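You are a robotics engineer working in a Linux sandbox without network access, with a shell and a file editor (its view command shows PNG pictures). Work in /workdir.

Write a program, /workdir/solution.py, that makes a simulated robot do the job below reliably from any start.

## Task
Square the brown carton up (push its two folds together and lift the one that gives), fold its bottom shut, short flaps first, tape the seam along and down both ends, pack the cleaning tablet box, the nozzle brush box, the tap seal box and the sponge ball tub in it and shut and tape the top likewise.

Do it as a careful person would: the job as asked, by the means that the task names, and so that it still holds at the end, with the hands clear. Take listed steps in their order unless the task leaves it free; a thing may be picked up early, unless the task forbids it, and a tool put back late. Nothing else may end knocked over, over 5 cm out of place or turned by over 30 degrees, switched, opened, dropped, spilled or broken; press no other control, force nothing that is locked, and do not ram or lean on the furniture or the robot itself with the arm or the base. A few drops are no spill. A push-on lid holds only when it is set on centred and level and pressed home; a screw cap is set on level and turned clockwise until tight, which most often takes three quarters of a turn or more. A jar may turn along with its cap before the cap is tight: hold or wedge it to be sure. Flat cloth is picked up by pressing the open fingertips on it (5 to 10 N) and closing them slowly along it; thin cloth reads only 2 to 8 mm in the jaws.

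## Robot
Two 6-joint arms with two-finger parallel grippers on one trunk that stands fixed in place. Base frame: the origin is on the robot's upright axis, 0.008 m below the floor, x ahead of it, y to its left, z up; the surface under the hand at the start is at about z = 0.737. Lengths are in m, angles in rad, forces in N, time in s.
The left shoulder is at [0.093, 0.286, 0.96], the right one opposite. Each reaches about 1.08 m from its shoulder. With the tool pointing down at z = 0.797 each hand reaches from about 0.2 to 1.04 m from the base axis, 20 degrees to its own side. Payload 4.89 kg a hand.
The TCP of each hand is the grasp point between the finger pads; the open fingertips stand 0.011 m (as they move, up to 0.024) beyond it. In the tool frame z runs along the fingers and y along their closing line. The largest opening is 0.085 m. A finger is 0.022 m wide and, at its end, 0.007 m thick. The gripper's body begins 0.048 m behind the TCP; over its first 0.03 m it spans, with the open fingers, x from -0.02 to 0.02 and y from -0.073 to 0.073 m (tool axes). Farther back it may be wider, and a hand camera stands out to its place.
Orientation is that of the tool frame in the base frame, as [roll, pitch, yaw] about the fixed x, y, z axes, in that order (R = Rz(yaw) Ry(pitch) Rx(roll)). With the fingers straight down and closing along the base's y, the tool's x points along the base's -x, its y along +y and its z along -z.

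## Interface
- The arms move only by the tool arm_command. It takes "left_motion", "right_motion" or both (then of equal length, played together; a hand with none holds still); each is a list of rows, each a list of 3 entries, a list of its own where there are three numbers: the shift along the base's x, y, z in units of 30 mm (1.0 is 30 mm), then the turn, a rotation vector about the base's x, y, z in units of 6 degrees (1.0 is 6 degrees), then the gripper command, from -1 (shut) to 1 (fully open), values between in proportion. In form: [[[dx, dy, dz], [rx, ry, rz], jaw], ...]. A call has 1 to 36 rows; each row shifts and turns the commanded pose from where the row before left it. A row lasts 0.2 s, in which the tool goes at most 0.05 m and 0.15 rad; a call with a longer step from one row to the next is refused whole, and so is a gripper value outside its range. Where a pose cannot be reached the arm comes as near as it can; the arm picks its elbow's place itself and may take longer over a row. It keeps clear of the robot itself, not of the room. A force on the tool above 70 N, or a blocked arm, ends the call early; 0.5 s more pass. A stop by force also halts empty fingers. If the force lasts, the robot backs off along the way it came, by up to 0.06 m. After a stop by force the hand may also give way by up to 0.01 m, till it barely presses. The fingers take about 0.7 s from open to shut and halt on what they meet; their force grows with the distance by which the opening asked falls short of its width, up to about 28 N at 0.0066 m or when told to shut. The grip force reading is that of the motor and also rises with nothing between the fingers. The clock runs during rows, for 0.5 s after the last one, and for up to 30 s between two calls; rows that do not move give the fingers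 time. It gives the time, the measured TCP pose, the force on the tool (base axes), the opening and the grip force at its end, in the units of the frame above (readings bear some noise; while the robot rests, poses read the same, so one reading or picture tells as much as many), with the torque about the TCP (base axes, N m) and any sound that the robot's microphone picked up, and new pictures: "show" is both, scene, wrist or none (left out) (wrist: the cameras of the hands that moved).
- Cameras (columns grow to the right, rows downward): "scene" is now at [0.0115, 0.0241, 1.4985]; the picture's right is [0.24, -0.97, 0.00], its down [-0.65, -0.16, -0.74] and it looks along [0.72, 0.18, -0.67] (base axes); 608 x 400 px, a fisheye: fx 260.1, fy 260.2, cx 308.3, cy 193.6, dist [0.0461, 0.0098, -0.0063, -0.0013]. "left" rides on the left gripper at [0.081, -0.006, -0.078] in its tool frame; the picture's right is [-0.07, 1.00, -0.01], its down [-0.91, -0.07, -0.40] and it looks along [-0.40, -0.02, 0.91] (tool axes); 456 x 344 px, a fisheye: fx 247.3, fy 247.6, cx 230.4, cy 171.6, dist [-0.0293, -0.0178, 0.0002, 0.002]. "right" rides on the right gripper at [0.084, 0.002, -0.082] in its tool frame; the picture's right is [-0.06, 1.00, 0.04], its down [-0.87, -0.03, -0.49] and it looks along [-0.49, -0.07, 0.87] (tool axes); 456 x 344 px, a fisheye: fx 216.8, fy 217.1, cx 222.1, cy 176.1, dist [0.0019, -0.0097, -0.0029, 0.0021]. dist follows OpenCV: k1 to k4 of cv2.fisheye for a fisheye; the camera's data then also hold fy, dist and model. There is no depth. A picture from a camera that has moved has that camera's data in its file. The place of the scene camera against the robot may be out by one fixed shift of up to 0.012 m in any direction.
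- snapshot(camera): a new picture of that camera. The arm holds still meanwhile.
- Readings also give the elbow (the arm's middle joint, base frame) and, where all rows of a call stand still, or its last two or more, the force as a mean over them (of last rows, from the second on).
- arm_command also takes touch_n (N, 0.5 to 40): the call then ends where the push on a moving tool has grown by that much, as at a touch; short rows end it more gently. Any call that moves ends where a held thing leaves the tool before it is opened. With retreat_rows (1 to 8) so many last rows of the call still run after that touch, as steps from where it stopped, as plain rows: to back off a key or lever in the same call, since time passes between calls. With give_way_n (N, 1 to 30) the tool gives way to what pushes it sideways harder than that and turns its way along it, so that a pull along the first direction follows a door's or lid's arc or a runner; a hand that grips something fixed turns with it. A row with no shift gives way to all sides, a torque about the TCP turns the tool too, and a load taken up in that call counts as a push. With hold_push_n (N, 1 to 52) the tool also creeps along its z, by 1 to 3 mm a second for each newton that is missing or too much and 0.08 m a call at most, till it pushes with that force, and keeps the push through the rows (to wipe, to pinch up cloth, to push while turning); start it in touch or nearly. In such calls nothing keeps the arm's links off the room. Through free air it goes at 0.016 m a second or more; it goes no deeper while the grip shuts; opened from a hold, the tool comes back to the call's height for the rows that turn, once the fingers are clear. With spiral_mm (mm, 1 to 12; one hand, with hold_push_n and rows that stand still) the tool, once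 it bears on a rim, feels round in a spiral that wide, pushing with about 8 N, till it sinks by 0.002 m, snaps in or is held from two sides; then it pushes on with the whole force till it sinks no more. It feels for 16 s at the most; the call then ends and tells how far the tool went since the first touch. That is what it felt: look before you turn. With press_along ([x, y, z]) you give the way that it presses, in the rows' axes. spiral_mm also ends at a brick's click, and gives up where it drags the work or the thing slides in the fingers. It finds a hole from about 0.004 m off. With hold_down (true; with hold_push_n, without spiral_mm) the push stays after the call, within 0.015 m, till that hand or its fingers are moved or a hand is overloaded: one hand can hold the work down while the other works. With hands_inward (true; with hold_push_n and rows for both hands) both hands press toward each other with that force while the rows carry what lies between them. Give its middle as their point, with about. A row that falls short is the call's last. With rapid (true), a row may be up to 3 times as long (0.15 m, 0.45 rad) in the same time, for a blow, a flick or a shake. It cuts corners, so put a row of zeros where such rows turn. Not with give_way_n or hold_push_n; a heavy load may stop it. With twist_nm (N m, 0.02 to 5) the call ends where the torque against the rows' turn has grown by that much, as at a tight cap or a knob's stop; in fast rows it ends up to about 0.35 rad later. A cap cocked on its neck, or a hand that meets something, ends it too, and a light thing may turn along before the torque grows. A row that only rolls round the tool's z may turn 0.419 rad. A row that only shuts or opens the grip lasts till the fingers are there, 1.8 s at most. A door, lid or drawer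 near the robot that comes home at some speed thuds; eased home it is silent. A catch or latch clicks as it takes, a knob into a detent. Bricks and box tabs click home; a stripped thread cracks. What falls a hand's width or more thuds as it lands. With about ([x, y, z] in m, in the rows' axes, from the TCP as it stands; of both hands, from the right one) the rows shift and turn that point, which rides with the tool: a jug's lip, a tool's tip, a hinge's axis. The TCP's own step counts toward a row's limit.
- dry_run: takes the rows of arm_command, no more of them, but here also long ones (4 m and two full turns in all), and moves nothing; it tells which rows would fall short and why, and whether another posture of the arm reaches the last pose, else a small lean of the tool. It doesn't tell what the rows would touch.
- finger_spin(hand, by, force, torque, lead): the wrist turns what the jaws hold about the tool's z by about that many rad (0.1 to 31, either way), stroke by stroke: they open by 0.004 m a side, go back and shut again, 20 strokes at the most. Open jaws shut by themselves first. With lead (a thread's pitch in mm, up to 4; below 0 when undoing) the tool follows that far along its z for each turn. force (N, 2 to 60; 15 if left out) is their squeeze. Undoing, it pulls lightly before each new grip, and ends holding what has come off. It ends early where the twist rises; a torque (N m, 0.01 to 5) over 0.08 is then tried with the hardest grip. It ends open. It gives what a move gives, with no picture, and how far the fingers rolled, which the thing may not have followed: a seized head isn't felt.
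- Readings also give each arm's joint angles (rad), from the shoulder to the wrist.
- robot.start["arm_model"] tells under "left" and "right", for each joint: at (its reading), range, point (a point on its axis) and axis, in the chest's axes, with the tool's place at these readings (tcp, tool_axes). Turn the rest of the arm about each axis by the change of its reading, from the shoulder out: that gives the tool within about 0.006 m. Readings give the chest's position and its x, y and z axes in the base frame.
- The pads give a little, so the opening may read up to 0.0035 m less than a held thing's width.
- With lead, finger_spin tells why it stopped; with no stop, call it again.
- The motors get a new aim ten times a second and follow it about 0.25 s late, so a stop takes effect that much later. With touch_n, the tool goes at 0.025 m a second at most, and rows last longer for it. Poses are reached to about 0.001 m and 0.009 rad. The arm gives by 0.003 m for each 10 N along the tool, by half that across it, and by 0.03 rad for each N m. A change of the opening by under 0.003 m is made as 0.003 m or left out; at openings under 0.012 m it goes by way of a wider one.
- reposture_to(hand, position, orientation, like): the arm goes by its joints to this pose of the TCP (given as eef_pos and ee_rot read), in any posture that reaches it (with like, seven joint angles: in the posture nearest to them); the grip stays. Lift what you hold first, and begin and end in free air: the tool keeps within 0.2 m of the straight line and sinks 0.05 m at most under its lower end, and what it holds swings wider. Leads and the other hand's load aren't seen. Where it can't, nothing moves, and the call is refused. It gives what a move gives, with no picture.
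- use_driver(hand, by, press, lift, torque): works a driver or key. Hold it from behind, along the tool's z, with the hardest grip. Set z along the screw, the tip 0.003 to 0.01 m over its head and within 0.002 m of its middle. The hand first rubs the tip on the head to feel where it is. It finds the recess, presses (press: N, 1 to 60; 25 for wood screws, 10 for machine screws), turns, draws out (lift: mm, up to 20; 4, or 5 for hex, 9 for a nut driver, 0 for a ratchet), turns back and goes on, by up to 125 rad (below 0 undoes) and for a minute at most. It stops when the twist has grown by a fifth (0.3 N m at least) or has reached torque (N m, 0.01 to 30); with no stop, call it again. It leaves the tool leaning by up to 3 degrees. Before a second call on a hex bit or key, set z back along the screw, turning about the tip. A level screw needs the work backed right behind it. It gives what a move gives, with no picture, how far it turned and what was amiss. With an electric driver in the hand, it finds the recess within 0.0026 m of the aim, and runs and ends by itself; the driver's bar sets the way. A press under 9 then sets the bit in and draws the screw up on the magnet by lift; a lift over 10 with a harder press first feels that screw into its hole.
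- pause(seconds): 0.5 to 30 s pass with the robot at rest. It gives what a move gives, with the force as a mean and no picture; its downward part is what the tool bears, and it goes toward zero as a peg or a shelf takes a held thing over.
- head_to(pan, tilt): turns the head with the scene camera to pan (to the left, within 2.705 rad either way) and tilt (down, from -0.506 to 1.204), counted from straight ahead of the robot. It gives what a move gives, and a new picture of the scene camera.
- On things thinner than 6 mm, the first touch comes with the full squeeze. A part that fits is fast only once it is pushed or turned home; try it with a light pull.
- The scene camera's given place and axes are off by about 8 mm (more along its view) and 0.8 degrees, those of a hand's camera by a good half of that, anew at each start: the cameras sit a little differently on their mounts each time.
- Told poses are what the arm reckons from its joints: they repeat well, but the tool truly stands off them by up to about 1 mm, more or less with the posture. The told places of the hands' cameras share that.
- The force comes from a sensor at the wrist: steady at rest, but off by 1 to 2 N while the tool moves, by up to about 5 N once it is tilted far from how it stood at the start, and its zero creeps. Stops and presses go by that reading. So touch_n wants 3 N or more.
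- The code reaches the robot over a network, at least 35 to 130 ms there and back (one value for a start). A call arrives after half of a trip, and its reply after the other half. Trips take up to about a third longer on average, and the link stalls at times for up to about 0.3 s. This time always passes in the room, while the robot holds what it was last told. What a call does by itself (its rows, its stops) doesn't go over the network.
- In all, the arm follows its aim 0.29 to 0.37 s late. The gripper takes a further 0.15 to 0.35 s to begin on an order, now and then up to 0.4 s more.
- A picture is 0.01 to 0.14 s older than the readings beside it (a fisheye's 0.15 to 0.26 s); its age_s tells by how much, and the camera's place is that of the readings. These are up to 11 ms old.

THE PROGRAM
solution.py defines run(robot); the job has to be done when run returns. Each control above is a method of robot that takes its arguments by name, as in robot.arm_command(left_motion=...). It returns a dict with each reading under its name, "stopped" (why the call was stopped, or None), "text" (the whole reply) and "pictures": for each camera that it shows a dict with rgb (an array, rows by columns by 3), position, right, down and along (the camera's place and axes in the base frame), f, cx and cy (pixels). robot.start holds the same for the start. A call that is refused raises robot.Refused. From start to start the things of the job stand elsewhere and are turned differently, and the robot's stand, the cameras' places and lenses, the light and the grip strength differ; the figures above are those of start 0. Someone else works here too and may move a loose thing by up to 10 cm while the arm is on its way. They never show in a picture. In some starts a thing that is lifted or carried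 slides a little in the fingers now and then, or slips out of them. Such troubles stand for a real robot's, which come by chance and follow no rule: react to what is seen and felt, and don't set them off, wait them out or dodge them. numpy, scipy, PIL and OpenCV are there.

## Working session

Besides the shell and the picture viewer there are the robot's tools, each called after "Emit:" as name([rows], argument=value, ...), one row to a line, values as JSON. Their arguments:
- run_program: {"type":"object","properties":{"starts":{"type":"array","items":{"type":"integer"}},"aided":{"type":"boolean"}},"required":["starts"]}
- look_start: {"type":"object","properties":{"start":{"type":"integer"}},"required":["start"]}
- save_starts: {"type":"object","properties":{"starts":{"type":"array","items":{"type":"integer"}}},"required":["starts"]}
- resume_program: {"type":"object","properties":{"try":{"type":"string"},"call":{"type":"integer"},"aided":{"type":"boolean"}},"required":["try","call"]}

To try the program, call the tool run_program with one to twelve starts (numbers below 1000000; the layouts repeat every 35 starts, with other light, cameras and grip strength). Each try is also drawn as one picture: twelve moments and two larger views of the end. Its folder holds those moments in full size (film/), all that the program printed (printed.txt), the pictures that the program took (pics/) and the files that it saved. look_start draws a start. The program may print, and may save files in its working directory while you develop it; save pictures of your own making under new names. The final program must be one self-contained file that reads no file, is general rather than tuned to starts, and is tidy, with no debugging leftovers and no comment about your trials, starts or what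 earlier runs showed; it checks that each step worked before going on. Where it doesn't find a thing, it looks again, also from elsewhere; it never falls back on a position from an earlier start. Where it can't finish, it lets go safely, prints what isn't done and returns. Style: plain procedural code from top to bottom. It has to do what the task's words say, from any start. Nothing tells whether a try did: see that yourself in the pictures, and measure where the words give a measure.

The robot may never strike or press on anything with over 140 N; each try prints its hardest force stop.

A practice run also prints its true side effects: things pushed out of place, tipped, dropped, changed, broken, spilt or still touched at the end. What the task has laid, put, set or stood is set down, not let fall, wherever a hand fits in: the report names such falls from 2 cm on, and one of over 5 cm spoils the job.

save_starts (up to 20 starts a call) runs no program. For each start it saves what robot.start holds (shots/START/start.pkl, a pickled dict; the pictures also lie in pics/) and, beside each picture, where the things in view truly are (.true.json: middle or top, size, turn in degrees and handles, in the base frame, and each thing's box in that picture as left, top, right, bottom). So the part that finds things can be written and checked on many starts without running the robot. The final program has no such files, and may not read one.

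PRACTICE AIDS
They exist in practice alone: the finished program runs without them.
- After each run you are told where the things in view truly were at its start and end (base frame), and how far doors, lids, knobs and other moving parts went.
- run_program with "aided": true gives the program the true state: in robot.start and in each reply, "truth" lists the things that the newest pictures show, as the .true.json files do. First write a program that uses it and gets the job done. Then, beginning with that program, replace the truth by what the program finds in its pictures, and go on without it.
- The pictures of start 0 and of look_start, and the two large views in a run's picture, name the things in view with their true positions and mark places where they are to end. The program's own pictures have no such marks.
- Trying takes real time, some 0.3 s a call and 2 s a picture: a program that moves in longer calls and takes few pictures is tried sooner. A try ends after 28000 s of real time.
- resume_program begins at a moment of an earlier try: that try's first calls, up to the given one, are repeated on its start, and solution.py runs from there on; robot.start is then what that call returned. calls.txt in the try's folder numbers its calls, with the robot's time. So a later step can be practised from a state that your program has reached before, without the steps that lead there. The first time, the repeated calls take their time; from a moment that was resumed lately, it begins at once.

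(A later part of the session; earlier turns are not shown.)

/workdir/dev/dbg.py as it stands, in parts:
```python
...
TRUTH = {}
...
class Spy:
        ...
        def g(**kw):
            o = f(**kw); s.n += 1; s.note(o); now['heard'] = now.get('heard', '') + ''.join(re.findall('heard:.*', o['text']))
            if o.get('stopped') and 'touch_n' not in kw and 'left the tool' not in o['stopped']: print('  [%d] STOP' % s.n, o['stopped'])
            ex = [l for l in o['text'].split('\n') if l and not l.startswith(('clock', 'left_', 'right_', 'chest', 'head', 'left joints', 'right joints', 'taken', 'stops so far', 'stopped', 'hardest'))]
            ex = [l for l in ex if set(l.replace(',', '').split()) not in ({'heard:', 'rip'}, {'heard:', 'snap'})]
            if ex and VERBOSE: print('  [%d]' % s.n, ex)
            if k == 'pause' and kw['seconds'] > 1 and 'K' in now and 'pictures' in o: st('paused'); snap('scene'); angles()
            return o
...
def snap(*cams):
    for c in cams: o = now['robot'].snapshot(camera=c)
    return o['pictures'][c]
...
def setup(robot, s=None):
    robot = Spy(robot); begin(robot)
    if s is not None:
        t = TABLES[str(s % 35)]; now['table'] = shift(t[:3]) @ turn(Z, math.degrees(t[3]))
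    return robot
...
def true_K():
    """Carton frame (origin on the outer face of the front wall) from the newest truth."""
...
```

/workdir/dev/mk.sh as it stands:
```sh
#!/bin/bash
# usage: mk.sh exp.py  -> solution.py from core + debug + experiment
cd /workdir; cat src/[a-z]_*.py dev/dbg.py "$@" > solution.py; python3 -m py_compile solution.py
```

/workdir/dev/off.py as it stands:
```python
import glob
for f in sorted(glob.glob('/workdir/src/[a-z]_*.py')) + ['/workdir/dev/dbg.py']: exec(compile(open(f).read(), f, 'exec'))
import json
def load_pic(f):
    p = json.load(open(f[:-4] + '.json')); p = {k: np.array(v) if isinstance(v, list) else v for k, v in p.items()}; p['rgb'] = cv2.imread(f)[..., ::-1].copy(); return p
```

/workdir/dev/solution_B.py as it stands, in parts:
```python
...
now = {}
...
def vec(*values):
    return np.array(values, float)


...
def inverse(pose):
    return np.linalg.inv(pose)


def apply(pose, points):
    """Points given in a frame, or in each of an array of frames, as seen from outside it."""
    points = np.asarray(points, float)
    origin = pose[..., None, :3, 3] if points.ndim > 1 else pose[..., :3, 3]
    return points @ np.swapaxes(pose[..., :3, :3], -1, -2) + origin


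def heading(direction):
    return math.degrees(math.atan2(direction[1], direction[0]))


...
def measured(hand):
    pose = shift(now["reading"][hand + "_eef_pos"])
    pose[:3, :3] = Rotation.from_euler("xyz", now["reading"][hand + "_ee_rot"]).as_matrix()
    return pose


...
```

View /workdir/dev/v.png

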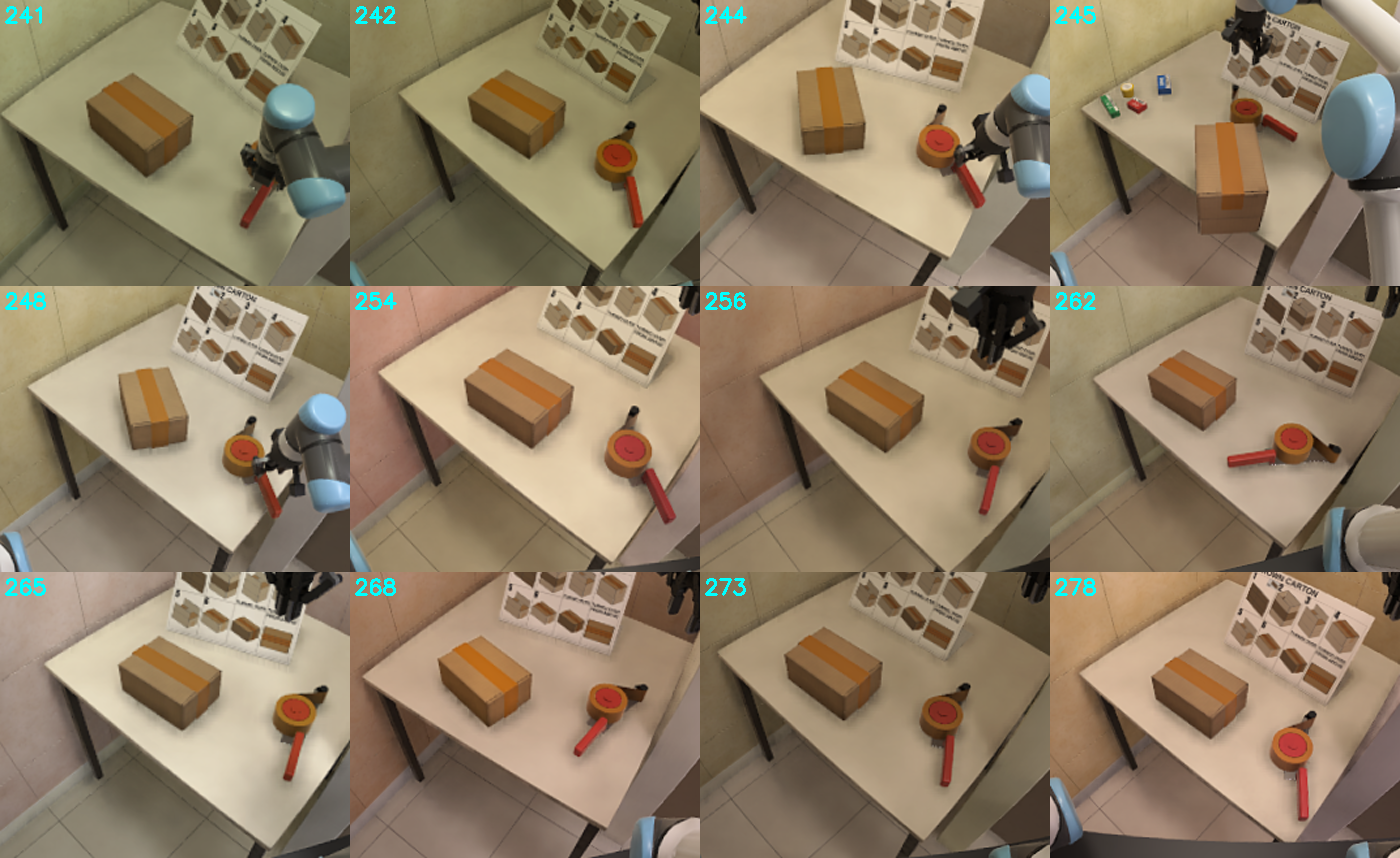

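```bash
cd /workdir; cat > dev/x51.py <<'E'

def run(robot):
    print(robot.start['text'][-700:]); robot=setup(robot,245)
    snap('scene','left'); T=inverse(now['table']); K,th=true_K()
    print('carton',apply(T@K,vec(0,0,.078)),heading((T@K)[:3,0]),K[2,:3]); g=TRUTH.get('red tape gun'); print('gun',g and (apply(T,g['centre']),{k:v for k,v in g.items() if k not in ('box','handles')})); print('hand',(T@measured('left'))[:3])
E
dev/mk.sh dev/x51.py; cat src/c_track.py | sed -n 95,183p
```

```text
    """Guesses for a thing that rests in this way: where its footprint best covers its colours, for a few headings."""
    points = corners(rest @ model_of(name, shape))
    evidence = colour_map(name, pictures, np.ptp(points[..., 2]) * vec(0.2, 0.5, 0.8))
    reach, found = round(np.linalg.norm(points, axis=-1).max() / CELL) + 5, []
    ahead = table_place(name)[2] if name in now["things"] else 0
    for yaw in ahead + (vec(0) if name == TUB else np.arange(-90, 90 if name in GOODS else 270, 6)):
        footprint = np.zeros((2 * reach + 1,) * 2)
        for block in apply(turn(Z, yaw), points)[..., :2]:
            cv2.fillConvexPoly(footprint, cv2.convexHull(np.rint(block / CELL + reach).astype(np.int32)), 1)
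        rim = cv2.dilate(footprint, np.ones((9, 9))) - footprint
        cover = cv2.filter2D(evidence, -1, footprint / footprint.sum() - 0.5 * rim / rim.sum(),
                             borderType=cv2.BORDER_REPLICATE)
        found.append((cover.max(), *TABLE_GRID.reshape(-1, 3)[cover.argmax(), :2], yaw))
    guesses, least = [], max(found)[0] / 2
    while found and len(guesses) < 4:
        _, x, y, yaw = max(found)
        guesses.append((on_table(x, y, yaw) @ rest, shape))
        found = [place for place in found if abs(wrap(place[3] - yaw)) > 15 and place[0] > least]
    return guesses


def guess_anew(name, pictures):
    """Guesses at a thing's pose and shape that do not go by where it was."""
    shape = vec(*SIZES[name]) / 2 if name in GOODS else now["shapes"][name]
    rests = turn(X, [0, 90, -90] if name == "carton" and shape[0] > 10 else [0])
    guesses = [guess for rest in rests for guess in locate(name, pictures, rest, shape)]
    if name in (SEALS, TABLETS, BRUSHES):
        guesses += [(guesses[0][0] @ turn(Z, 90), shape)] + locate(name, pictures, rests[0], shape[[0, 2, 1]])[:2]
    return guesses


def find(name, pictures, needed=BORNE_OUT):
    """Looks for a thing all over the table. Returns whether it was found."""
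    return track(name, pictures, guess_anew(name, pictures), needed)


# ---------------------------------------------------------------- the room and the cameras' mounts

def likely_poses(pictures, model, origin, xs, ys, yaws):
    """The few poses, out of a grid of them, at which a model's edges best follow edges in the pictures."""
    places = np.stack(np.meshgrid(xs, ys, [0.0]), -1).reshape(-1, 3)
    scores = np.zeros((len(yaws), len(places)))
    for picture in pictures:
        smooth, view = cv2.GaussianBlur(picture["tones"], (0, 0), 2.5), into_camera(picture) @ origin
        for row, yaw in enumerate(yaws):
            seen = view @ shift(places.mean(0)) @ turn(Z, yaw) @ model
            owner, spots, across, _ = outline(seen, seen[:0], 0.02)
            points = (seen[owner] @ spots)[:, :3, 0] + ((places - places.mean(0)) @ view[:3, :3].T)[:, None]
            pixel = np.linalg.norm(points, axis=-1, keepdims=True) / picture["f"]
            here, inside = sample(picture, smooth, points)
            steep, flat = (np.linalg.norm(sample(picture, smooth, points + pixel * way)[0] - here, axis=-1)
                           for way in (across, np.cross(unit(points), across)))
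            scores[row] += (inside * np.maximum(steep - 2 * flat, 0) / (steep + 0.015)).sum(1)
    return [origin @ shift(places[scores[row].argmax()]) @ turn(Z, yaws[row]) for row in np.argsort(-scores.max(1))[:5]]


def fit_table(pictures, guesses):
    """Fits the table and the partition beside it, and notes the best fit. Returns how well the pictures bear it out."""
    def fit_from(guess):
        values, support = fit(pictures, lambda v, picture: into_camera(picture) @ room_model(slid(guess, v)),
                              vec(0.015, 0.015, 1.5), np.zeros((0, 4, 4)))
        return support.mean(), slid(guess, values)

    support, now["table"] = max(map(fit_from, guesses), key=lambda found: found[0])
    return support


def find_table():
    """Turns the head toward the table, till two pictures agree on where it stands."""
    before = np.eye(4)
    for aside in (0.1, -0.15, 0.3, -0.3, 0.6, -0.6, 0):
        pictures = take_pictures("scene")
        guesses = likely_poses(pictures, room_model(np.eye(4)), shift(0, 0, TABLE_HEIGHT),
                               np.arange(0.05, 0.55, 0.02), np.arange(-0.55, 0.15, 0.02), np.arange(-80, 20, 2.5))
        found = fit_table(pictures, guesses) > 0.8 * BORNE_OUT and lies_near(now["table"], before, 0.03, 3)
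        before = now["table"]
        sight = apply(now["table"], vec(0.2, TABLE_WIDTH / 2, 0)) - pictures[0]["position"]
        now["robot"].head_to(pan=math.atan2(sight[1], sight[0]) + aside * (not found),
                             tilt=min(math.asin(-unit(sight)[2]), 1.1))
        if found:
            return
    raise RuntimeError("the table is nowhere to be seen")


def find_leaflet(pictures):
    """The leaflet is as light as the table, so a faint outline has to do."""
    poses = likely_poses(pictures, model_of("leaflet", None), now["table"],
                         np.arange(0.35, 0.68, 0.01), np.arange(0.2, 0.65, 0.01), np.arange(-33, 34, 3))
    track("leaflet", pictures, [(pose, vec()) for pose in poses], BORNE_OUT / 3)
```

Emit:
resume_program(try="103_start245", call=197, aided=true)

```text
start 245: the program ran to its end; ended at 576 s after 2 calls; force stops 0; side effects: parcel back bottom is still touched; parcel gun is still touched; picture: runs/104_start245/film.png
truly, at the start (base frame, m): cleaning tablet box middle [1.011, 0.286, 0.753], turned 15.0 degrees; brown carton inside top [0.724, 0.173, 0.816], turned -110.0 degrees; nozzle brush box middle [0.868, 0.459, 0.75], turned 39.0 degrees; tap seal box middle [0.88, 0.358, 0.75], turned 59.0 degrees; sponge ball tub middle [0.955, 0.416, 0.757], turned 86.0 degrees; brown carton back bottom flap middle [0.631, 0.047, 0.748], turned to 0.0 degrees (shut 90.0, open 0.0); brown carton back wall middle [0.715, 0.017, 0.748], turned to 178.0 degrees (shut 90.0, open 0.0); red tape gun middle [0.659, -0.168, 0.766], turned -2.0 degrees; brown carton back top flap middle [0.798, -0.014, 0.748], turned to 0.0 degrees (shut 90.0, open 0.0); brown carton front bottom flap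 middle [0.683, 0.188, 0.739], turned to 0.0 degrees (shut 90.0, open 0.0); brown carton left bottom flap middle [0.698, 0.219, 0.746], turned to 0.0 degrees (shut 90.0, open 0.0); brown carton left wall middle [0.778, 0.19, 0.746], turned to 2.0 degrees (shut 90.0, open 0.0); brown carton front top flap middle [0.85, 0.127, 0.739], turned to 0.0 degrees (shut 90.0, open 0.0); brown carton left top flap middle [0.858, 0.161, 0.746], turned to 0.0 degrees (shut 90.0, open 0.0)
truly, at the end (base frame, m): brown carton middle [0.605, 0.124, 0.864], turned -144.0 degrees; cleaning tablet box middle [1.011, 0.286, 0.753], turned 15.0 degrees; brown carton inside top [0.65, 0.062, 0.909], turned -144.0 degrees; nozzle brush box middle [0.868, 0.459, 0.75], turned 39.0 degrees; tap seal box middle [0.88, 0.358, 0.75], turned 59.0 degrees; sponge ball tub middle [0.955, 0.416, 0.757], turned 86.0 degrees; brown carton back bottom flap middle [0.672, 0.03, 0.914], turned to 90.3 degrees (shut 90.0, open 0.0); brown carton right bottom flap middle [0.59, 0.019, 0.91], turned to 90.4 degrees (shut 90.0, open 0.0); red tape gun middle [0.808, 0.175, 1.004], turned -145.0 degrees; brown carton back wall middle [0.695, -0.001, 0.864], turned to 90.3 degrees (shut 90.0, open 0.0); brown carton front bottom flap middle [0.628, 0.093, 0.914], turned to 90.3 degrees (shut 90.0, open 0.0); brown carton right wall middle [0.559, -0.004, 0.864], turned to 89.7 degrees (shut 90.0, open 0.0); brown carton left bottom flap middle [0.71, 0.105, 0.91], turned to 90.7 degrees (shut 90.0, open 0.0); brown carton back top flap middle [0.694, 0.0, 0.775], turned to 0.9 degrees (shut 90.0, open 0.0); brown carton left wall middle [0.741, 0.127, 0.864], turned to 89.7 degrees (shut 90.0, open 0.0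); brown carton right top flap middle [0.559, -0.004, 0.779], turned to 0.0 degrees (shut 90.0, open 0.0)
truly, parts that move: brown carton back bottom flap turns from 90 (shut) to 0 (open) degrees: 0 at the start, -1.8 to 90.4 on the way, 90.3 at the end; brown carton back wall turns from 90 (shut) to 0 (open) degrees: 178 at the start, 45 to 178 on the way, 90.3 at the end; brown carton back top flap turns from 90 (shut) to 0 (open) degrees: 0 at the start, 0 to 1.5 on the way, 0.9 at the end; brown carton front bottom flap turns from 90 (shut) to 0 (open) degrees: 0 at the start, 0 to 90.3 on the way, 90.3 at the end; brown carton left bottom flap turns from 90 (shut) to 0 (open) degrees: 0 at the start, 0 to 149.7 on the way, 90.7 at the end; brown carton left wall turns from 90 (shut) to 0 (open) degrees: 2 at the start, 2 to 135 on the way, 89.7 at the end; brown carton front top flap turns from 90 (shut) to 0 (open) degrees: 0 at the start, 0 to 1.1 on the way, 1.1 at the end; brown carton left top flap turns from 90 (shut) to 0 (open) degrees: 0 at the start, 0 to 0 on the way, 0 at the end
 0.41]
left_gripper_width: 0.0221
left_finger_force: 30.1
left_joint angles: [-0.169, 0.778, 0.0, 1.025, 1.525, 0.515, -0.915]
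left_elbow: [0.355, 0.4632, 1.263]
right_eef_pos: [0.6562, -0.0161, 0.9409]
right_ee_rot: [2.925, 0.698, -0.335]
right_wrist_force: [0.3, -0.3, 21.4]
right_ft_torque: [0.02, 0.2, -0.04]
right_gripper_width: 0.0
right_finger_force: 19.3
right_joint angles: [0.332, 1.105, 0.0, 0.375, 0.784, 1.349, -2.634]
right_elbow: [0.4171, -0.289, 1.1511]
left joints allow a turn about the tool's z of: [2.094, -4.014]
chest position: [-0.0001, 0.0002, 0.9602]
chest axes: [[1.0, 0.0, 0.0003], [0.0, 1.0, -0.0002], [-0.0003, 0.0002, 1.0]]
head pan, tilt: [0.112, 0.764]
heard: rip, rip
carton [0.1149 0.2881 0.1271] -111.21460210748229 [ 0.     -1.     -0.0005]
gun (array([0.1863, 0.4687, 0.267 ]), {'name': 'red tape gun', 'centre': [0.808, 0.175, 1.004], 'size': [0.307, 0.125, 0.058], 'yaw': -145.0, 'tilt': 90, 'foot_top_z': [0.853, 1.155], 'n': 2})
hand [[-0.8346  0.2505  0.4905  0.2055]
 [-0.2377  0.6396 -0.7311  0.5176]
 [-0.4969 -0.7268 -0.4743  0.2939]]
```

Emit:
resume_program(try="103_start245", call=198, aided=true)

```text
start 245: the program ran to its end; ended at 578 s after 2 calls; force stops 0; side effects: parcel back bottom is still touched; parcel gun is still touched; picture: runs/105_start245/film.png
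truly, at the start (base frame, m): cleaning tablet box middle [1.011, 0.286, 0.753], turned 15.0 degrees; brown carton inside top [0.724, 0.173, 0.816], turned -110.0 degrees; nozzle brush box middle [0.868, 0.459, 0.75], turned 39.0 degrees; tap seal box middle [0.88, 0.358, 0.75], turned 59.0 degrees; sponge ball tub middle [0.955, 0.416, 0.757], turned 86.0 degrees; brown carton back bottom flap middle [0.631, 0.047, 0.748], turned to 0.0 degrees (shut 90.0, open 0.0); brown carton back wall middle [0.715, 0.017, 0.748], turned to 178.0 degrees (shut 90.0, open 0.0); red tape gun middle [0.659, -0.168, 0.766], turned -2.0 degrees; brown carton back top flap middle [0.798, -0.014, 0.748], turned to 0.0 degrees (shut 90.0, open 0.0); brown carton front bottom flap middle [0.683, 0.188, 0.739], turned to 0.0 degrees (shut 90.0, open 0.0); brown carton left bottom flap middle [0.698, 0.219, 0.746], turned to 0.0 degrees (shut 90.0, open 0.0); brown carton left wall middle [0.778, 0.19, 0.746], turned to 2.0 degrees (shut 90.0, open 0.0); brown carton front top flap middle [0.85, 0.127, 0.739], turned to 0.0 degrees (shut 90.0, open 0.0); brown carton left top flap middle [0.858, 0.161, 0.746], turned to 0.0 degrees (shut 90.0, open 0.0)
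truly, at the end (base frame, m): brown carton middle [0.604, 0.124, 0.864], turned -144.0 degrees; cleaning tablet box middle [1.011, 0.286, 0.753], turned 15.0 degrees; brown carton inside top [0.649, 0.062, 0.909], turned -144.0 degrees; nozzle brush box middle [0.868, 0.459, 0.75], turned 39.0 degrees; tap seal box middle [0.88, 0.358, 0.75], turned 59.0 degrees; sponge ball tub middle [0.955, 0.416, 0.757], turned 86.0 degrees; brown carton back bottom flap middle [0.672, 0.03, 0.914], turned to 90.3 degrees (shut 90.0, open 0.0); brown carton right bottom flap middle [0.59, 0.018, 0.91], turned to 90.4 degrees (shut 90.0, open 0.0); red tape gun middle [0.797, 0.167, 1.029], turned -146.0 degrees; brown carton back wall middle [0.694, 0.0, 0.864], turned to 90.3 degrees (shut 90.0, open 0.0); brown carton front bottom flap middle [0.627, 0.093, 0.914], turned to 90.3 degrees (shut 90.0, open 0.0); brown carton right wall middle [0.559, -0.004, 0.864], turned to 89.7 degrees (shut 90.0, open 0.0); brown carton left bottom flap middle [0.709, 0.106, 0.91], turned to 90.7 degrees (shut 90.0, open 0.0); brown carton back top flap middle [0.694, 0.0, 0.775], turned to 1.1 degrees (shut 90.0, open 0.0); brown carton left wall middle [0.739, 0.128, 0.864], turned to 89.7 degrees (shut 90.0, open 0.0); brown carton right top flap middle [0.559, -0.004, 0.779], turned to 0.0 degrees (shut 90.0, open 0.0)
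truly, parts that move: brown carton back bottom flap turns from 90 (shut) to 0 (open) degrees: 0 at the start, 0 to 90.3 on the way, 90.3 at the end; brown carton back wall turns from 90 (shut) to 0 (open) degrees: 178 at the start, 90.3 to 178 on the way, 90.3 at the end; brown carton back top flap turns from 90 (shut) to 0 (open) degrees: 0 at the start, 0 to 1.1 on the way, 1.1 at the end; brown carton front bottom flap turns from 90 (shut) to 0 (open) degrees: 0 at the start, 0 to 90.3 on the way, 90.3 at the end; brown carton left bottom flap turns from 90 (shut) to 0 (open) degrees: 0 at the start, 0 to 90.7 on the way, 90.7 at the end; brown carton left wall turns from 90 (shut) to 0 (open) degrees: 2 at the start, 2 to 89.7 on the way, 89.7 at the end; brown carton front top flap turns from 90 (shut) to 0 (open) degrees: 0 at the start, 0 to 0 on the way, 0 at the end; brown carton left top flap turns from 90 (shut) to 0 (open) degrees: 0 at the start, 0 to 0 on the way, 0 at the end
[0.22, -0.29, 0.21]
left_gripper_width: 0.0221
left_finger_force: 30.1
left_joint angles: [-0.131, 0.63, 0.0, 1.182, 1.848, 0.641, -0.836]
left_elbow: [0.309, 0.4462, 1.303]
right_eef_pos: [0.656, -0.0161, 0.9409]
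right_ee_rot: [2.925, 0.698, -0.335]
right_wrist_force: [0.3, -0.3, 21.3]
right_ft_torque: [0.03, 0.24, -0.06]
right_gripper_width: 0.0
right_finger_force: 19.3
right_joint angles: [0.333, 1.105, 0.0, 0.377, 0.784, 1.349, -2.634]
right_elbow: [0.4171, -0.289, 1.1511]
left joints allow a turn about the tool's z of: [2.094, -3.84]
chest position: [-0.0002, 0.0001, 0.9602]
chest axes: [[1.0, 0.0, 0.0004], [0.0, 1.0, 0.0], [-0.0004, 0.0, 1.0]]
head pan, tilt: [0.112, 0.764]
heard: snap
carton [0.1138 0.288  0.1271] -110.86523915515738 [-0.0002 -1.     -0.0007]
gun (array([0.1814, 0.456 , 0.292 ]), {'name': 'red tape gun', 'centre': [0.797, 0.167, 1.029], 'size': [0.307, 0.125, 0.058], 'yaw': -146.0, 'tilt': 90, 'foot_top_z': [0.865, 1.193], 'n': 2})
hand [[-0.7802  0.3201  0.5374  0.1982]
 [-0.0818  0.7996 -0.595   0.4954]
 [-0.6202 -0.5081 -0.5976  0.3323]]
```

Emit:
resume_program(try="103_start245", call=201, aided=true)

```text
start 245: the program ran to its end; ended at 593 s after 2 calls; force stops 0; side effects: parcel gun is still touched; picture: runs/106_start245/film.png
truly, at the start (base frame, m): cleaning tablet box middle [1.011, 0.286, 0.753], turned 15.0 degrees; brown carton inside top [0.724, 0.173, 0.816], turned -110.0 degrees; nozzle brush box middle [0.868, 0.459, 0.75], turned 39.0 degrees; tap seal box middle [0.88, 0.358, 0.75], turned 59.0 degrees; sponge ball tub middle [0.955, 0.416, 0.757], turned 86.0 degrees; brown carton back bottom flap middle [0.631, 0.047, 0.748], turned to 0.0 degrees (shut 90.0, open 0.0); brown carton back wall middle [0.715, 0.017, 0.748], turned to 178.0 degrees (shut 90.0, open 0.0); red tape gun middle [0.659, -0.168, 0.766], turned -2.0 degrees; brown carton back top flap middle [0.798, -0.014,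 0.748], turned to 0.0 degrees (shut 90.0, open 0.0); brown carton front bottom flap middle [0.683, 0.188, 0.739], turned to 0.0 degrees (shut 90.0, open 0.0); brown carton left bottom flap middle [0.698, 0.219, 0.746], turned to 0.0 degrees (shut 90.0, open 0.0); brown carton left wall middle [0.778, 0.19, 0.746], turned to 2.0 degrees (shut 90.0, open 0.0); brown carton front top flap middle [0.85, 0.127, 0.739], turned to 0.0 degrees (shut 90.0, open 0.0); brown carton left top flap middle [0.858, 0.161, 0.746], turned to 0.0 degrees (shut 90.0, open 0.0)
truly, at the end (base frame, m): brown carton middle [0.605, 0.124, 0.864], turned -144.0 degrees; cleaning tablet box middle [1.011, 0.286, 0.753], turned 15.0 degrees; brown carton inside top [0.65, 0.062, 0.909], turned -144.0 degrees; nozzle brush box middle [0.868, 0.459, 0.75], turned 39.0 degrees; tap seal box middle [0.88, 0.358, 0.75], turned 59.0 degrees; sponge ball tub middle [0.955, 0.416, 0.757], turned 86.0 degrees; red tape gun middle [0.797, 0.167, 1.029], turned -146.0 degrees; brown carton left bottom flap middle [0.709, 0.105, 0.91], turned to 90.7 degrees (shut 90.0, open 0.0); brown carton left wall middle [0.74, 0.128, 0.864], turned to 89.7 degrees (shut 90.0, open 0.0); brown carton back bottom flap middle [0.673, 0.03, 0.914], turned to 90.3 degrees (shut 90.0, open 0.0); brown carton front bottom flap middle [0.627, 0.093, 0.914], turned to 90.3 degrees (shut 90.0, open 0.0); brown carton left top flap middle [0.74, 0.128, 0.779], turned to 0.0 degrees (shut 90.0, open 0.0); brown carton right bottom flap middle [0.591, 0.018, 0.91], turned to 90.4 degrees (shut 90.0, open 0.0); brown carton back top flap middle [0.695, 0.0, 0.775], turned to 1.4 degrees (shut 90.0, open 0.0); brown carton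 front top flap middle [0.605, 0.123, 0.775], turned to 0.8 degrees (shut 90.0, open 0.0); brown carton right wall middle [0.56, -0.005, 0.864], turned to 89.7 degrees (shut 90.0, open 0.0)
truly, parts that move: brown carton back bottom flap turns from 90 (shut) to 0 (open) degrees: 0 at the start, 0 to 90.3 on the way, 90.3 at the end; brown carton back wall turns from 90 (shut) to 0 (open) degrees: 178 at the start, 90.3 to 178 on the way, 90.3 at the end; brown carton back top flap turns from 90 (shut) to 0 (open) degrees: 0 at the start, 0 to 1.4 on the way, 1.4 at the end; brown carton front bottom flap turns from 90 (shut) to 0 (open) degrees: 0 at the start, 0 to 90.3 on the way, 90.3 at the end; brown carton left bottom flap turns from 90 (shut) to 0 (open) degrees: 0 at the start, 0 to 90.7 on the way, 90.7 at the end; brown carton left wall turns from 90 (shut) to 0 (open) degrees: 2 at the start, 2 to 89.7 on the way, 89.7 at the end; brown carton front top flap turns from 90 (shut) to 0 (open) degrees: 0 at the start, 0 to 0.8 on the way, 0.8 at the end; brown carton left top flap turns from 90 (shut) to 0 (open) degrees: 0 at the start, 0 to 0 on the way, 0 at the end
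t_torque: [0.21, -0.28, 0.2]
left_gripper_width: 0.0221
left_finger_force: 30.1
left_joint angles: [-0.131, 0.63, 0.0, 1.182, 1.848, 0.641, -0.836]
left_elbow: [0.309, 0.4462, 1.303]
right_eef_pos: [0.4145, -0.4824, 1.1604]
right_ee_rot: [-3.14, -0.002, 1.398]
right_wrist_force: [0.3, 0.5, -0.1]
right_ft_torque: [-0.09, 0.02, 0.01]
right_gripper_width: 0.0
right_finger_force: 20.9
right_joint angles: [-0.557, -0.374, 0.0, 1.824, 1.449, 1.571, 1.187]
right_elbow: [-0.0679, -0.332, 1.3561]
right joints allow a turn about the tool's z of: [1.745, -4.189]
chest position: [0.0002, 0.0001, 0.9602]
chest axes: [[1.0, 0.0, -0.0001], [0.0, 1.0, 0.0], [0.0001, 0.0, 1.0]]
head pan, tilt: [0.112, 0.764]
carton [0.1148 0.2881 0.127 ] -110.85629741731381 [-0.0001 -1.     -0.0004]
gun (array([0.1814, 0.456 , 0.292 ]), {'name': 'red tape gun', 'centre': [0.797, 0.167, 1.029], 'size': [0.307, 0.125, 0.058], 'yaw': -146.0, 'tilt': 90, 'foot_top_z': [0.865, 1.193], 'n': 2})
hand [[-0.7802  0.3212  0.5368  0.1987]
 [-0.0818  0.7984 -0.5965  0.4957]
 [-0.6202 -0.5093 -0.5966  0.332 ]]
```

Emit:
resume_program(try="103_start245", call=202, aided=true)

```text
start 245: the program ran to its end; ended at 599 s after 2 calls; force stops 0; side effects: parcel gun on the floor; picture: runs/107_start245/film.png
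truly, at the start (base frame, m): cleaning tablet box middle [1.011, 0.286, 0.753], turned 15.0 degrees; brown carton inside top [0.724, 0.173, 0.816], turned -110.0 degrees; nozzle brush box middle [0.868, 0.459, 0.75], turned 39.0 degrees; tap seal box middle [0.88, 0.358, 0.75], turned 59.0 degrees; sponge ball tub middle [0.955, 0.416, 0.757], turned 86.0 degrees; brown carton back bottom flap middle [0.631, 0.047, 0.748], turned to 0.0 degrees (shut 90.0, open 0.0); brown carton back wall middle [0.715, 0.017, 0.748], turned to 178.0 degrees (shut 90.0, open 0.0); red tape gun middle [0.659, -0.168, 0.766], turned -2.0 degrees; brown carton back top flap middle [0.798, -0.014, 0.748], turned to 0.0 degrees (shut 90.0, open 0.0); brown carton front bottom flap middle [0.683, 0.188, 0.739], turned to 0.0 degrees (shut 90.0, open 0.0); brown carton left bottom flap middle [0.698, 0.219, 0.746], turned to 0.0 degrees (shut 90.0, open 0.0); brown carton left wall middle [0.778, 0.19, 0.746], turned to 2.0 degrees (shut 90.0, open 0.0); brown carton front top flap middle [0.85, 0.127, 0.739], turned to 0.0 degrees (shut 90.0, open 0.0); brown carton left top flap middle [0.858, 0.161, 0.746], turned to 0.0 degrees (shut 90.0, open 0.0)
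truly, at the end (base frame, m): brown carton middle [0.605, 0.124, 0.864], turned -144.0 degrees; nozzle brush box middle [0.868, 0.459, 0.75], turned 39.0 degrees; tap seal box middle [0.88, 0.358, 0.75], turned 59.0 degrees; sponge ball tub middle [0.955, 0.416, 0.757], turned 86.0 degrees; brown carton right bottom flap middle [0.591, 0.018, 0.91], turned to 90.4 degrees (shut 90.0, open 0.0); brown carton right wall middle [0.56, -0.005, 0.864], turned to 89.7 degrees (shut 90.0, open 0.0); brown carton back bottom flap middle [0.673, 0.03, 0.914], turned to 90.3 degrees (shut 90.0, open 0.0); brown carton front bottom flap middle [0.627, 0.093, 0.914], turned to 90.3 degrees (shut 90.0, open 0.0); brown carton right top flap middle [0.56, -0.005, 0.779], turned to 0.0 degrees (shut 90.0, open 0.0); brown carton back top flap middle [0.695, 0.0, 0.775], turned to 1.4 degrees (shut 90.0, open 0.0); brown carton front top flap middle [0.605, 0.123, 0.775], turned to 0.8 degrees (shut 90.0, open 0.0)
truly, parts that move: brown carton back bottom flap turns from 90 (shut) to 0 (open) degrees: 0 at the start, 0 to 90.3 on the way, 90.3 at the end; brown carton back wall turns from 90 (shut) to 0 (open) degrees: 178 at the start, 90.3 to 178 on the way, 90.3 at the end; brown carton back top flap turns from 90 (shut) to 0 (open) degrees: 0 at the start, 0 to 1.4 on the way, 1.4 at the end; brown carton front bottom flap turns from 90 (shut) to 0 (open) degrees: 0 at the start, 0 to 90.3 on the way, 90.3 at the end; brown carton left bottom flap turns from 90 (shut) to 0 (open) degrees: 0 at the start, 0 to 90.7 on the way, 90.7 at the end; brown carton left wall turns from 90 (shut) to 0 (open) degrees: 2 at the start, 2 to 89.7 on the way, 89.7 at the end; brown carton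 front top flap turns from 90 (shut) to 0 (open) degrees: 0 at the start, 0 to 0.8 on the way, 0.8 at the end; brown carton left top flap turns from 90 (shut) to 0 (open) degrees: 0 at the start, 0 to 0 on the way, 0 at the end
8, 0.438, 0.0, 1.623, 2.7, 0.85, -1.119]
left_elbow: [0.211, 0.3222, 1.345]
right_eef_pos: [0.4143, -0.4824, 1.1603]
right_ee_rot: [-3.14, -0.002, 1.394]
right_wrist_force: [0.2, 0.2, -0.1]
right_ft_torque: [-0.05, 0.01, -0.01]
right_gripper_width: 0.0
right_finger_force: 20.9
right_joint angles: [-0.557, -0.374, 0.0, 1.824, 1.449, 1.571, 1.19]
right_elbow: [-0.0679, -0.332, 1.3561]
left joints allow a turn about the tool's z of: [1.92, -4.189]
chest position: [0.0001, 0.0001, 0.9602]
chest axes: [[1.0, 0.0, 0.0], [0.0, 1.0, 0.0], [0.0, 0.0, 1.0]]
head pan, tilt: [0.112, 0.764]
heard: thud
stopped in row 26 (left hand): the held thing left the tool; the commanded pose is now the measured one
carton [0.1151 0.288  0.127 ] -110.9148644689274 [ 0. -1. -0.]
gun None
hand [[-0.0211  0.8819  0.471   0.1504]
 [ 0.6768  0.3594 -0.6425  0.0014]
 [-0.7359  0.3052 -0.6044  0.3369]]
```

```bash
cd /workdir; cat dev/fake.py; cat dev/ed.py; sed -n 1,94p src/c_track.py
```

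```text
exec(open('/workdir/dev/off.py').read())
import sys, io, contextlib, traceback; sys.path.insert(0,'/workdir/dev'); from lay import truth
from multiprocessing import Pool
class Fake:
    Refused = RuntimeError
    def __init__(s, n):
        s.start = pickle.load(open('/workdir/shots/%d/start.pkl' % n, 'rb')); s.o = {k: v for k, v in s.start.items() if k != 'pictures'}; s.o.update(text='', stopped=None); s.rows = 0
        s.P = {}
        for h in HANDS: s.P[h] = shift(s.o[h + '_eef_pos']); s.P[h][:3, :3] = Rotation.from_euler('xyz', s.o[h + '_ee_rot']).as_matrix()
    def put(s, h, like=None):
        q0 = np.delete(like if like is not None else s.o[h + '_joint angles'], 2)
        q = solve_joints(h, s.P[h][None])[0][0]
        if np.abs(q - q0).max() > .8: print('  JUMP', h, q - q0)
        s.o.update({h + '_eef_pos': s.P[h][:3, 3].tolist(), h + '_ee_rot': Rotation.from_matrix(s.P[h][:3, :3]).as_euler('xyz').tolist(), h + '_joint angles': np.insert(q, 2, 0).tolist()})
    def arm_command(s, **k):
        for h in HANDS:
            for d, r, j in k.get(h + '_motion', []):
                s.P[h] = stepped(s.P[h], vec(*d) * .03, np.radians(vec(*r) * 6)); s.put(h); s.o[h + '_gripper_width'] = (j + 1) / 2 * OPEN
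        s.rows += len(k.get('left_motion') or k.get('right_motion'))
        return dict(s.o)
    def reposture_to(s, hand, position, orientation, like):
        s.P[hand] = shift(position); s.P[hand][:3, :3] = Rotation.from_euler('xyz', orientation).as_matrix(); s.put(hand, like); return dict(s.o)
    def pause(s, **k): return dict(s.o)
def fake(s):
    global chance; import os; chance = np.random.default_rng(int(os.environ.get("SEED", 0)))
    robot = setup(Fake(s), s); T = truth(s); now['things'] = true_things(T); LOG.clear(); return robot, T
def _job(s):
    buf = io.StringIO(); t = time.time()
    with contextlib.redirect_stdout(buf):
        try: JOB(*fake(s), s)
        except RuntimeError as e: print('  FAIL', e, [f.name + ':%d' % f.lineno for f in traceback.extract_tb(e.__traceback__)][1:])
    return '%2d %s (%.0fs)\n' % (s, ' '.join('%d' % (1000 * min(m, .04)) for w, m in LOG), time.time() - t) + buf.getvalue()
def sweep(job):
    global JOB; JOB = job
    with Pool(2) as P:
        for r in P.imap(_job, [int(a) for a in sys.argv[1:]] or range(35)): print(r, end='', flush=True)
def ed(path, *pairs):
    s = open('/workdir/' + path).read()
    for a, b in zip(pairs[::2], pairs[1::2]):
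        if isinstance(a, tuple):
            i = s.index(a[0]); j = s.index(a[1], i) if a[1] else len(s); s = s[:i] + b + s[j:]
        else:
            assert a in s, a
            s = s.replace(a, b)
    open('/workdir/' + path, 'w').write(s)


# ---------------------------------------------------------------- seeing the things

BORNE_OUT = 0.5
# Red over green and green over blue, as logarithms and against the table top.
COLOURS = {"grey": (0.02, 0.01), "olive": (-0.02, 0.27), "brown": (0.16, 0.22), "orange": (0.42, 0.45),
           "yellow": (0.1, 0.58), "red": (0.6, 0.03), "blue": (-0.25, -0.4), "green": (-0.45, 0.27)}
PAINTS = {"carton": ("brown", "orange"), "gun": ("orange", "red"),
          SEALS: ("red",), TABLETS: ("blue",), TUB: ("yellow",), BRUSHES: ("green",)}
CELL = 0.005
TABLE_GRID = np.stack(np.meshgrid(np.arange(-0.12, 0.7, CELL), np.arange(-0.05, TABLE_WIDTH, CELL), [0.0]), -1)[:, :, 0]


def room_model(table):
    return blocks(table, [(0, 0, -0.002), PARTITION_LOW], [(TABLE_DEPTH, TABLE_WIDTH, 0), PARTITION_HIGH])


def scenery_for(name):
    """The blocks of the room and of all things but this one."""
    poses = {thing: place_of(thing) for thing in now["things"]}
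    if now["held"]:
        poses[now["held"]["name"]] = measured(now["held"]["hand"]) @ now["load"][now["held"]["hand"]][0]
    models = [pose @ model_of(thing, now["shapes"][thing]) for thing, pose in poses.items() if thing != name]
    return np.concatenate([room_model(now["table"]), *models])


def slid(pose, values):
    """A pose shifted over the table, along and across its x axis, by two values and turned on the spot by a third."""
    level = frame(pose[:3, 3], Z, pose[:3, 0])
    return level @ shift(*values[:2], 0) @ turn(Z, values[2]) @ inverse(level) @ pose


def nudge(values):
    return stepped(np.eye(4), values[:3], values[3:6])


def varied(name, pose, shape, values):
    """Pose, shape and model of a thing on the table, slid by three values and changed in shape by the others."""
    pose = slid(pose, values)
    shape = shape * (1 + 0.12 * np.tanh(values[[3, 3, -1]] / 0.12)) if name in GOODS else shape + values[3:]
    model = model_of(name, shape)
    bottom = pose[2, 3] - GUN_HEIGHT if name == "gun" else corners(pose @ model)[..., 2].min()
    pose[2, 3] += now["table"][2, 3] - bottom
    return pose, shape, pose @ model


def track(name, pictures, guesses, needed=BORNE_OUT):
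    """Fits a thing from each guess at its pose and shape. Notes the best fit if it is borne out, and tells if so."""
    def fit_from(pose, shape):
        of_shape = [0.04] * (1 + (name == TUB)) if name in GOODS else 0 * shape
        spreads = np.r_[0.012, 0.012, 0 if name == TUB else 6, of_shape]
        if name == "carton":
            spreads[3] = 5 * (shape[0] > 10)
            spreads[3 + flaps(np.sign(pose[2, 1]), False)[0]:][:4] = 5 * (abs(pose[2, 1]) > 0.5)
        values, support = fit(pictures, lambda v, picture: into_camera(picture) @ varied(name, pose, shape, v)[2],
                              spreads, scenery)
        values[3:] *= support[3:] > 0.6 * BORNE_OUT
        same_shape = np.allclose(shape, now["shapes"][name], rtol=0.15)
        bonus = 0.005 * (pose * expected)[:3, :3].sum() + same_shape * (0.07 if name in GOODS else 0.02)
        return support[spreads > 0].mean() + bonus, support[:2].min(), *varied(name, pose, shape, values)[:2]

    scenery = scenery_for(name)
    expected = place_of(name) if name in now["things"] else np.eye(4)
    _, support, pose, shape = max((fit_from(*guess) for guess in guesses), key=lambda found: found[0])
    now["support"] = support
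    seen = support > needed * (0.7 if lies_near(pose, expected, 0.006, 2) else 1)
    if seen:
        now["shapes"][name] = shape
        note(name, pose)
    return seen


def colour_map(name, pictures, heights):
    """For each cell of the table, how much of the space above it the pictures show in a thing's colours."""
    shown, seen = 0.0, 1.0
    for picture in pictures:
        top, *layers = [apply(into_camera(picture) @ now["table"], TABLE_GRID + height * Z) for height in (0, *heights)]
        tones = sample(picture, picture["tones"], top)[0][in_sight(picture, top) & (TABLE_GRID >= 0).all(-1)]
        if len(tones) < 1000:
            continue
        hues = -np.diff(picture["tones"] - np.median(tones[tones.sum(1) >= np.median(tones.sum(1))], 0))
        nearest = np.argmin([np.linalg.norm(hues - hue, axis=-1) for hue in COLOURS.values()], 0)
        painted = np.isin(list(COLOURS), PAINTS[name])[nearest].astype(np.float32)
        for pixels, inside in zip(*project(picture, corners(into_camera(picture) @ scenery_for(name)[2:]))):
            if inside.any():
                cv2.fillConvexPoly(painted, cv2.convexHull(np.rint(pixels).astype(np.int32)), 0)
        for layer in layers:
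            visible = in_sight(picture, layer)
            shown, seen = shown + visible * (sample(picture, painted, layer)[0] - 0.2), seen + visible
    return shown / seen


def locate(name, pictures, rest, shape):
```

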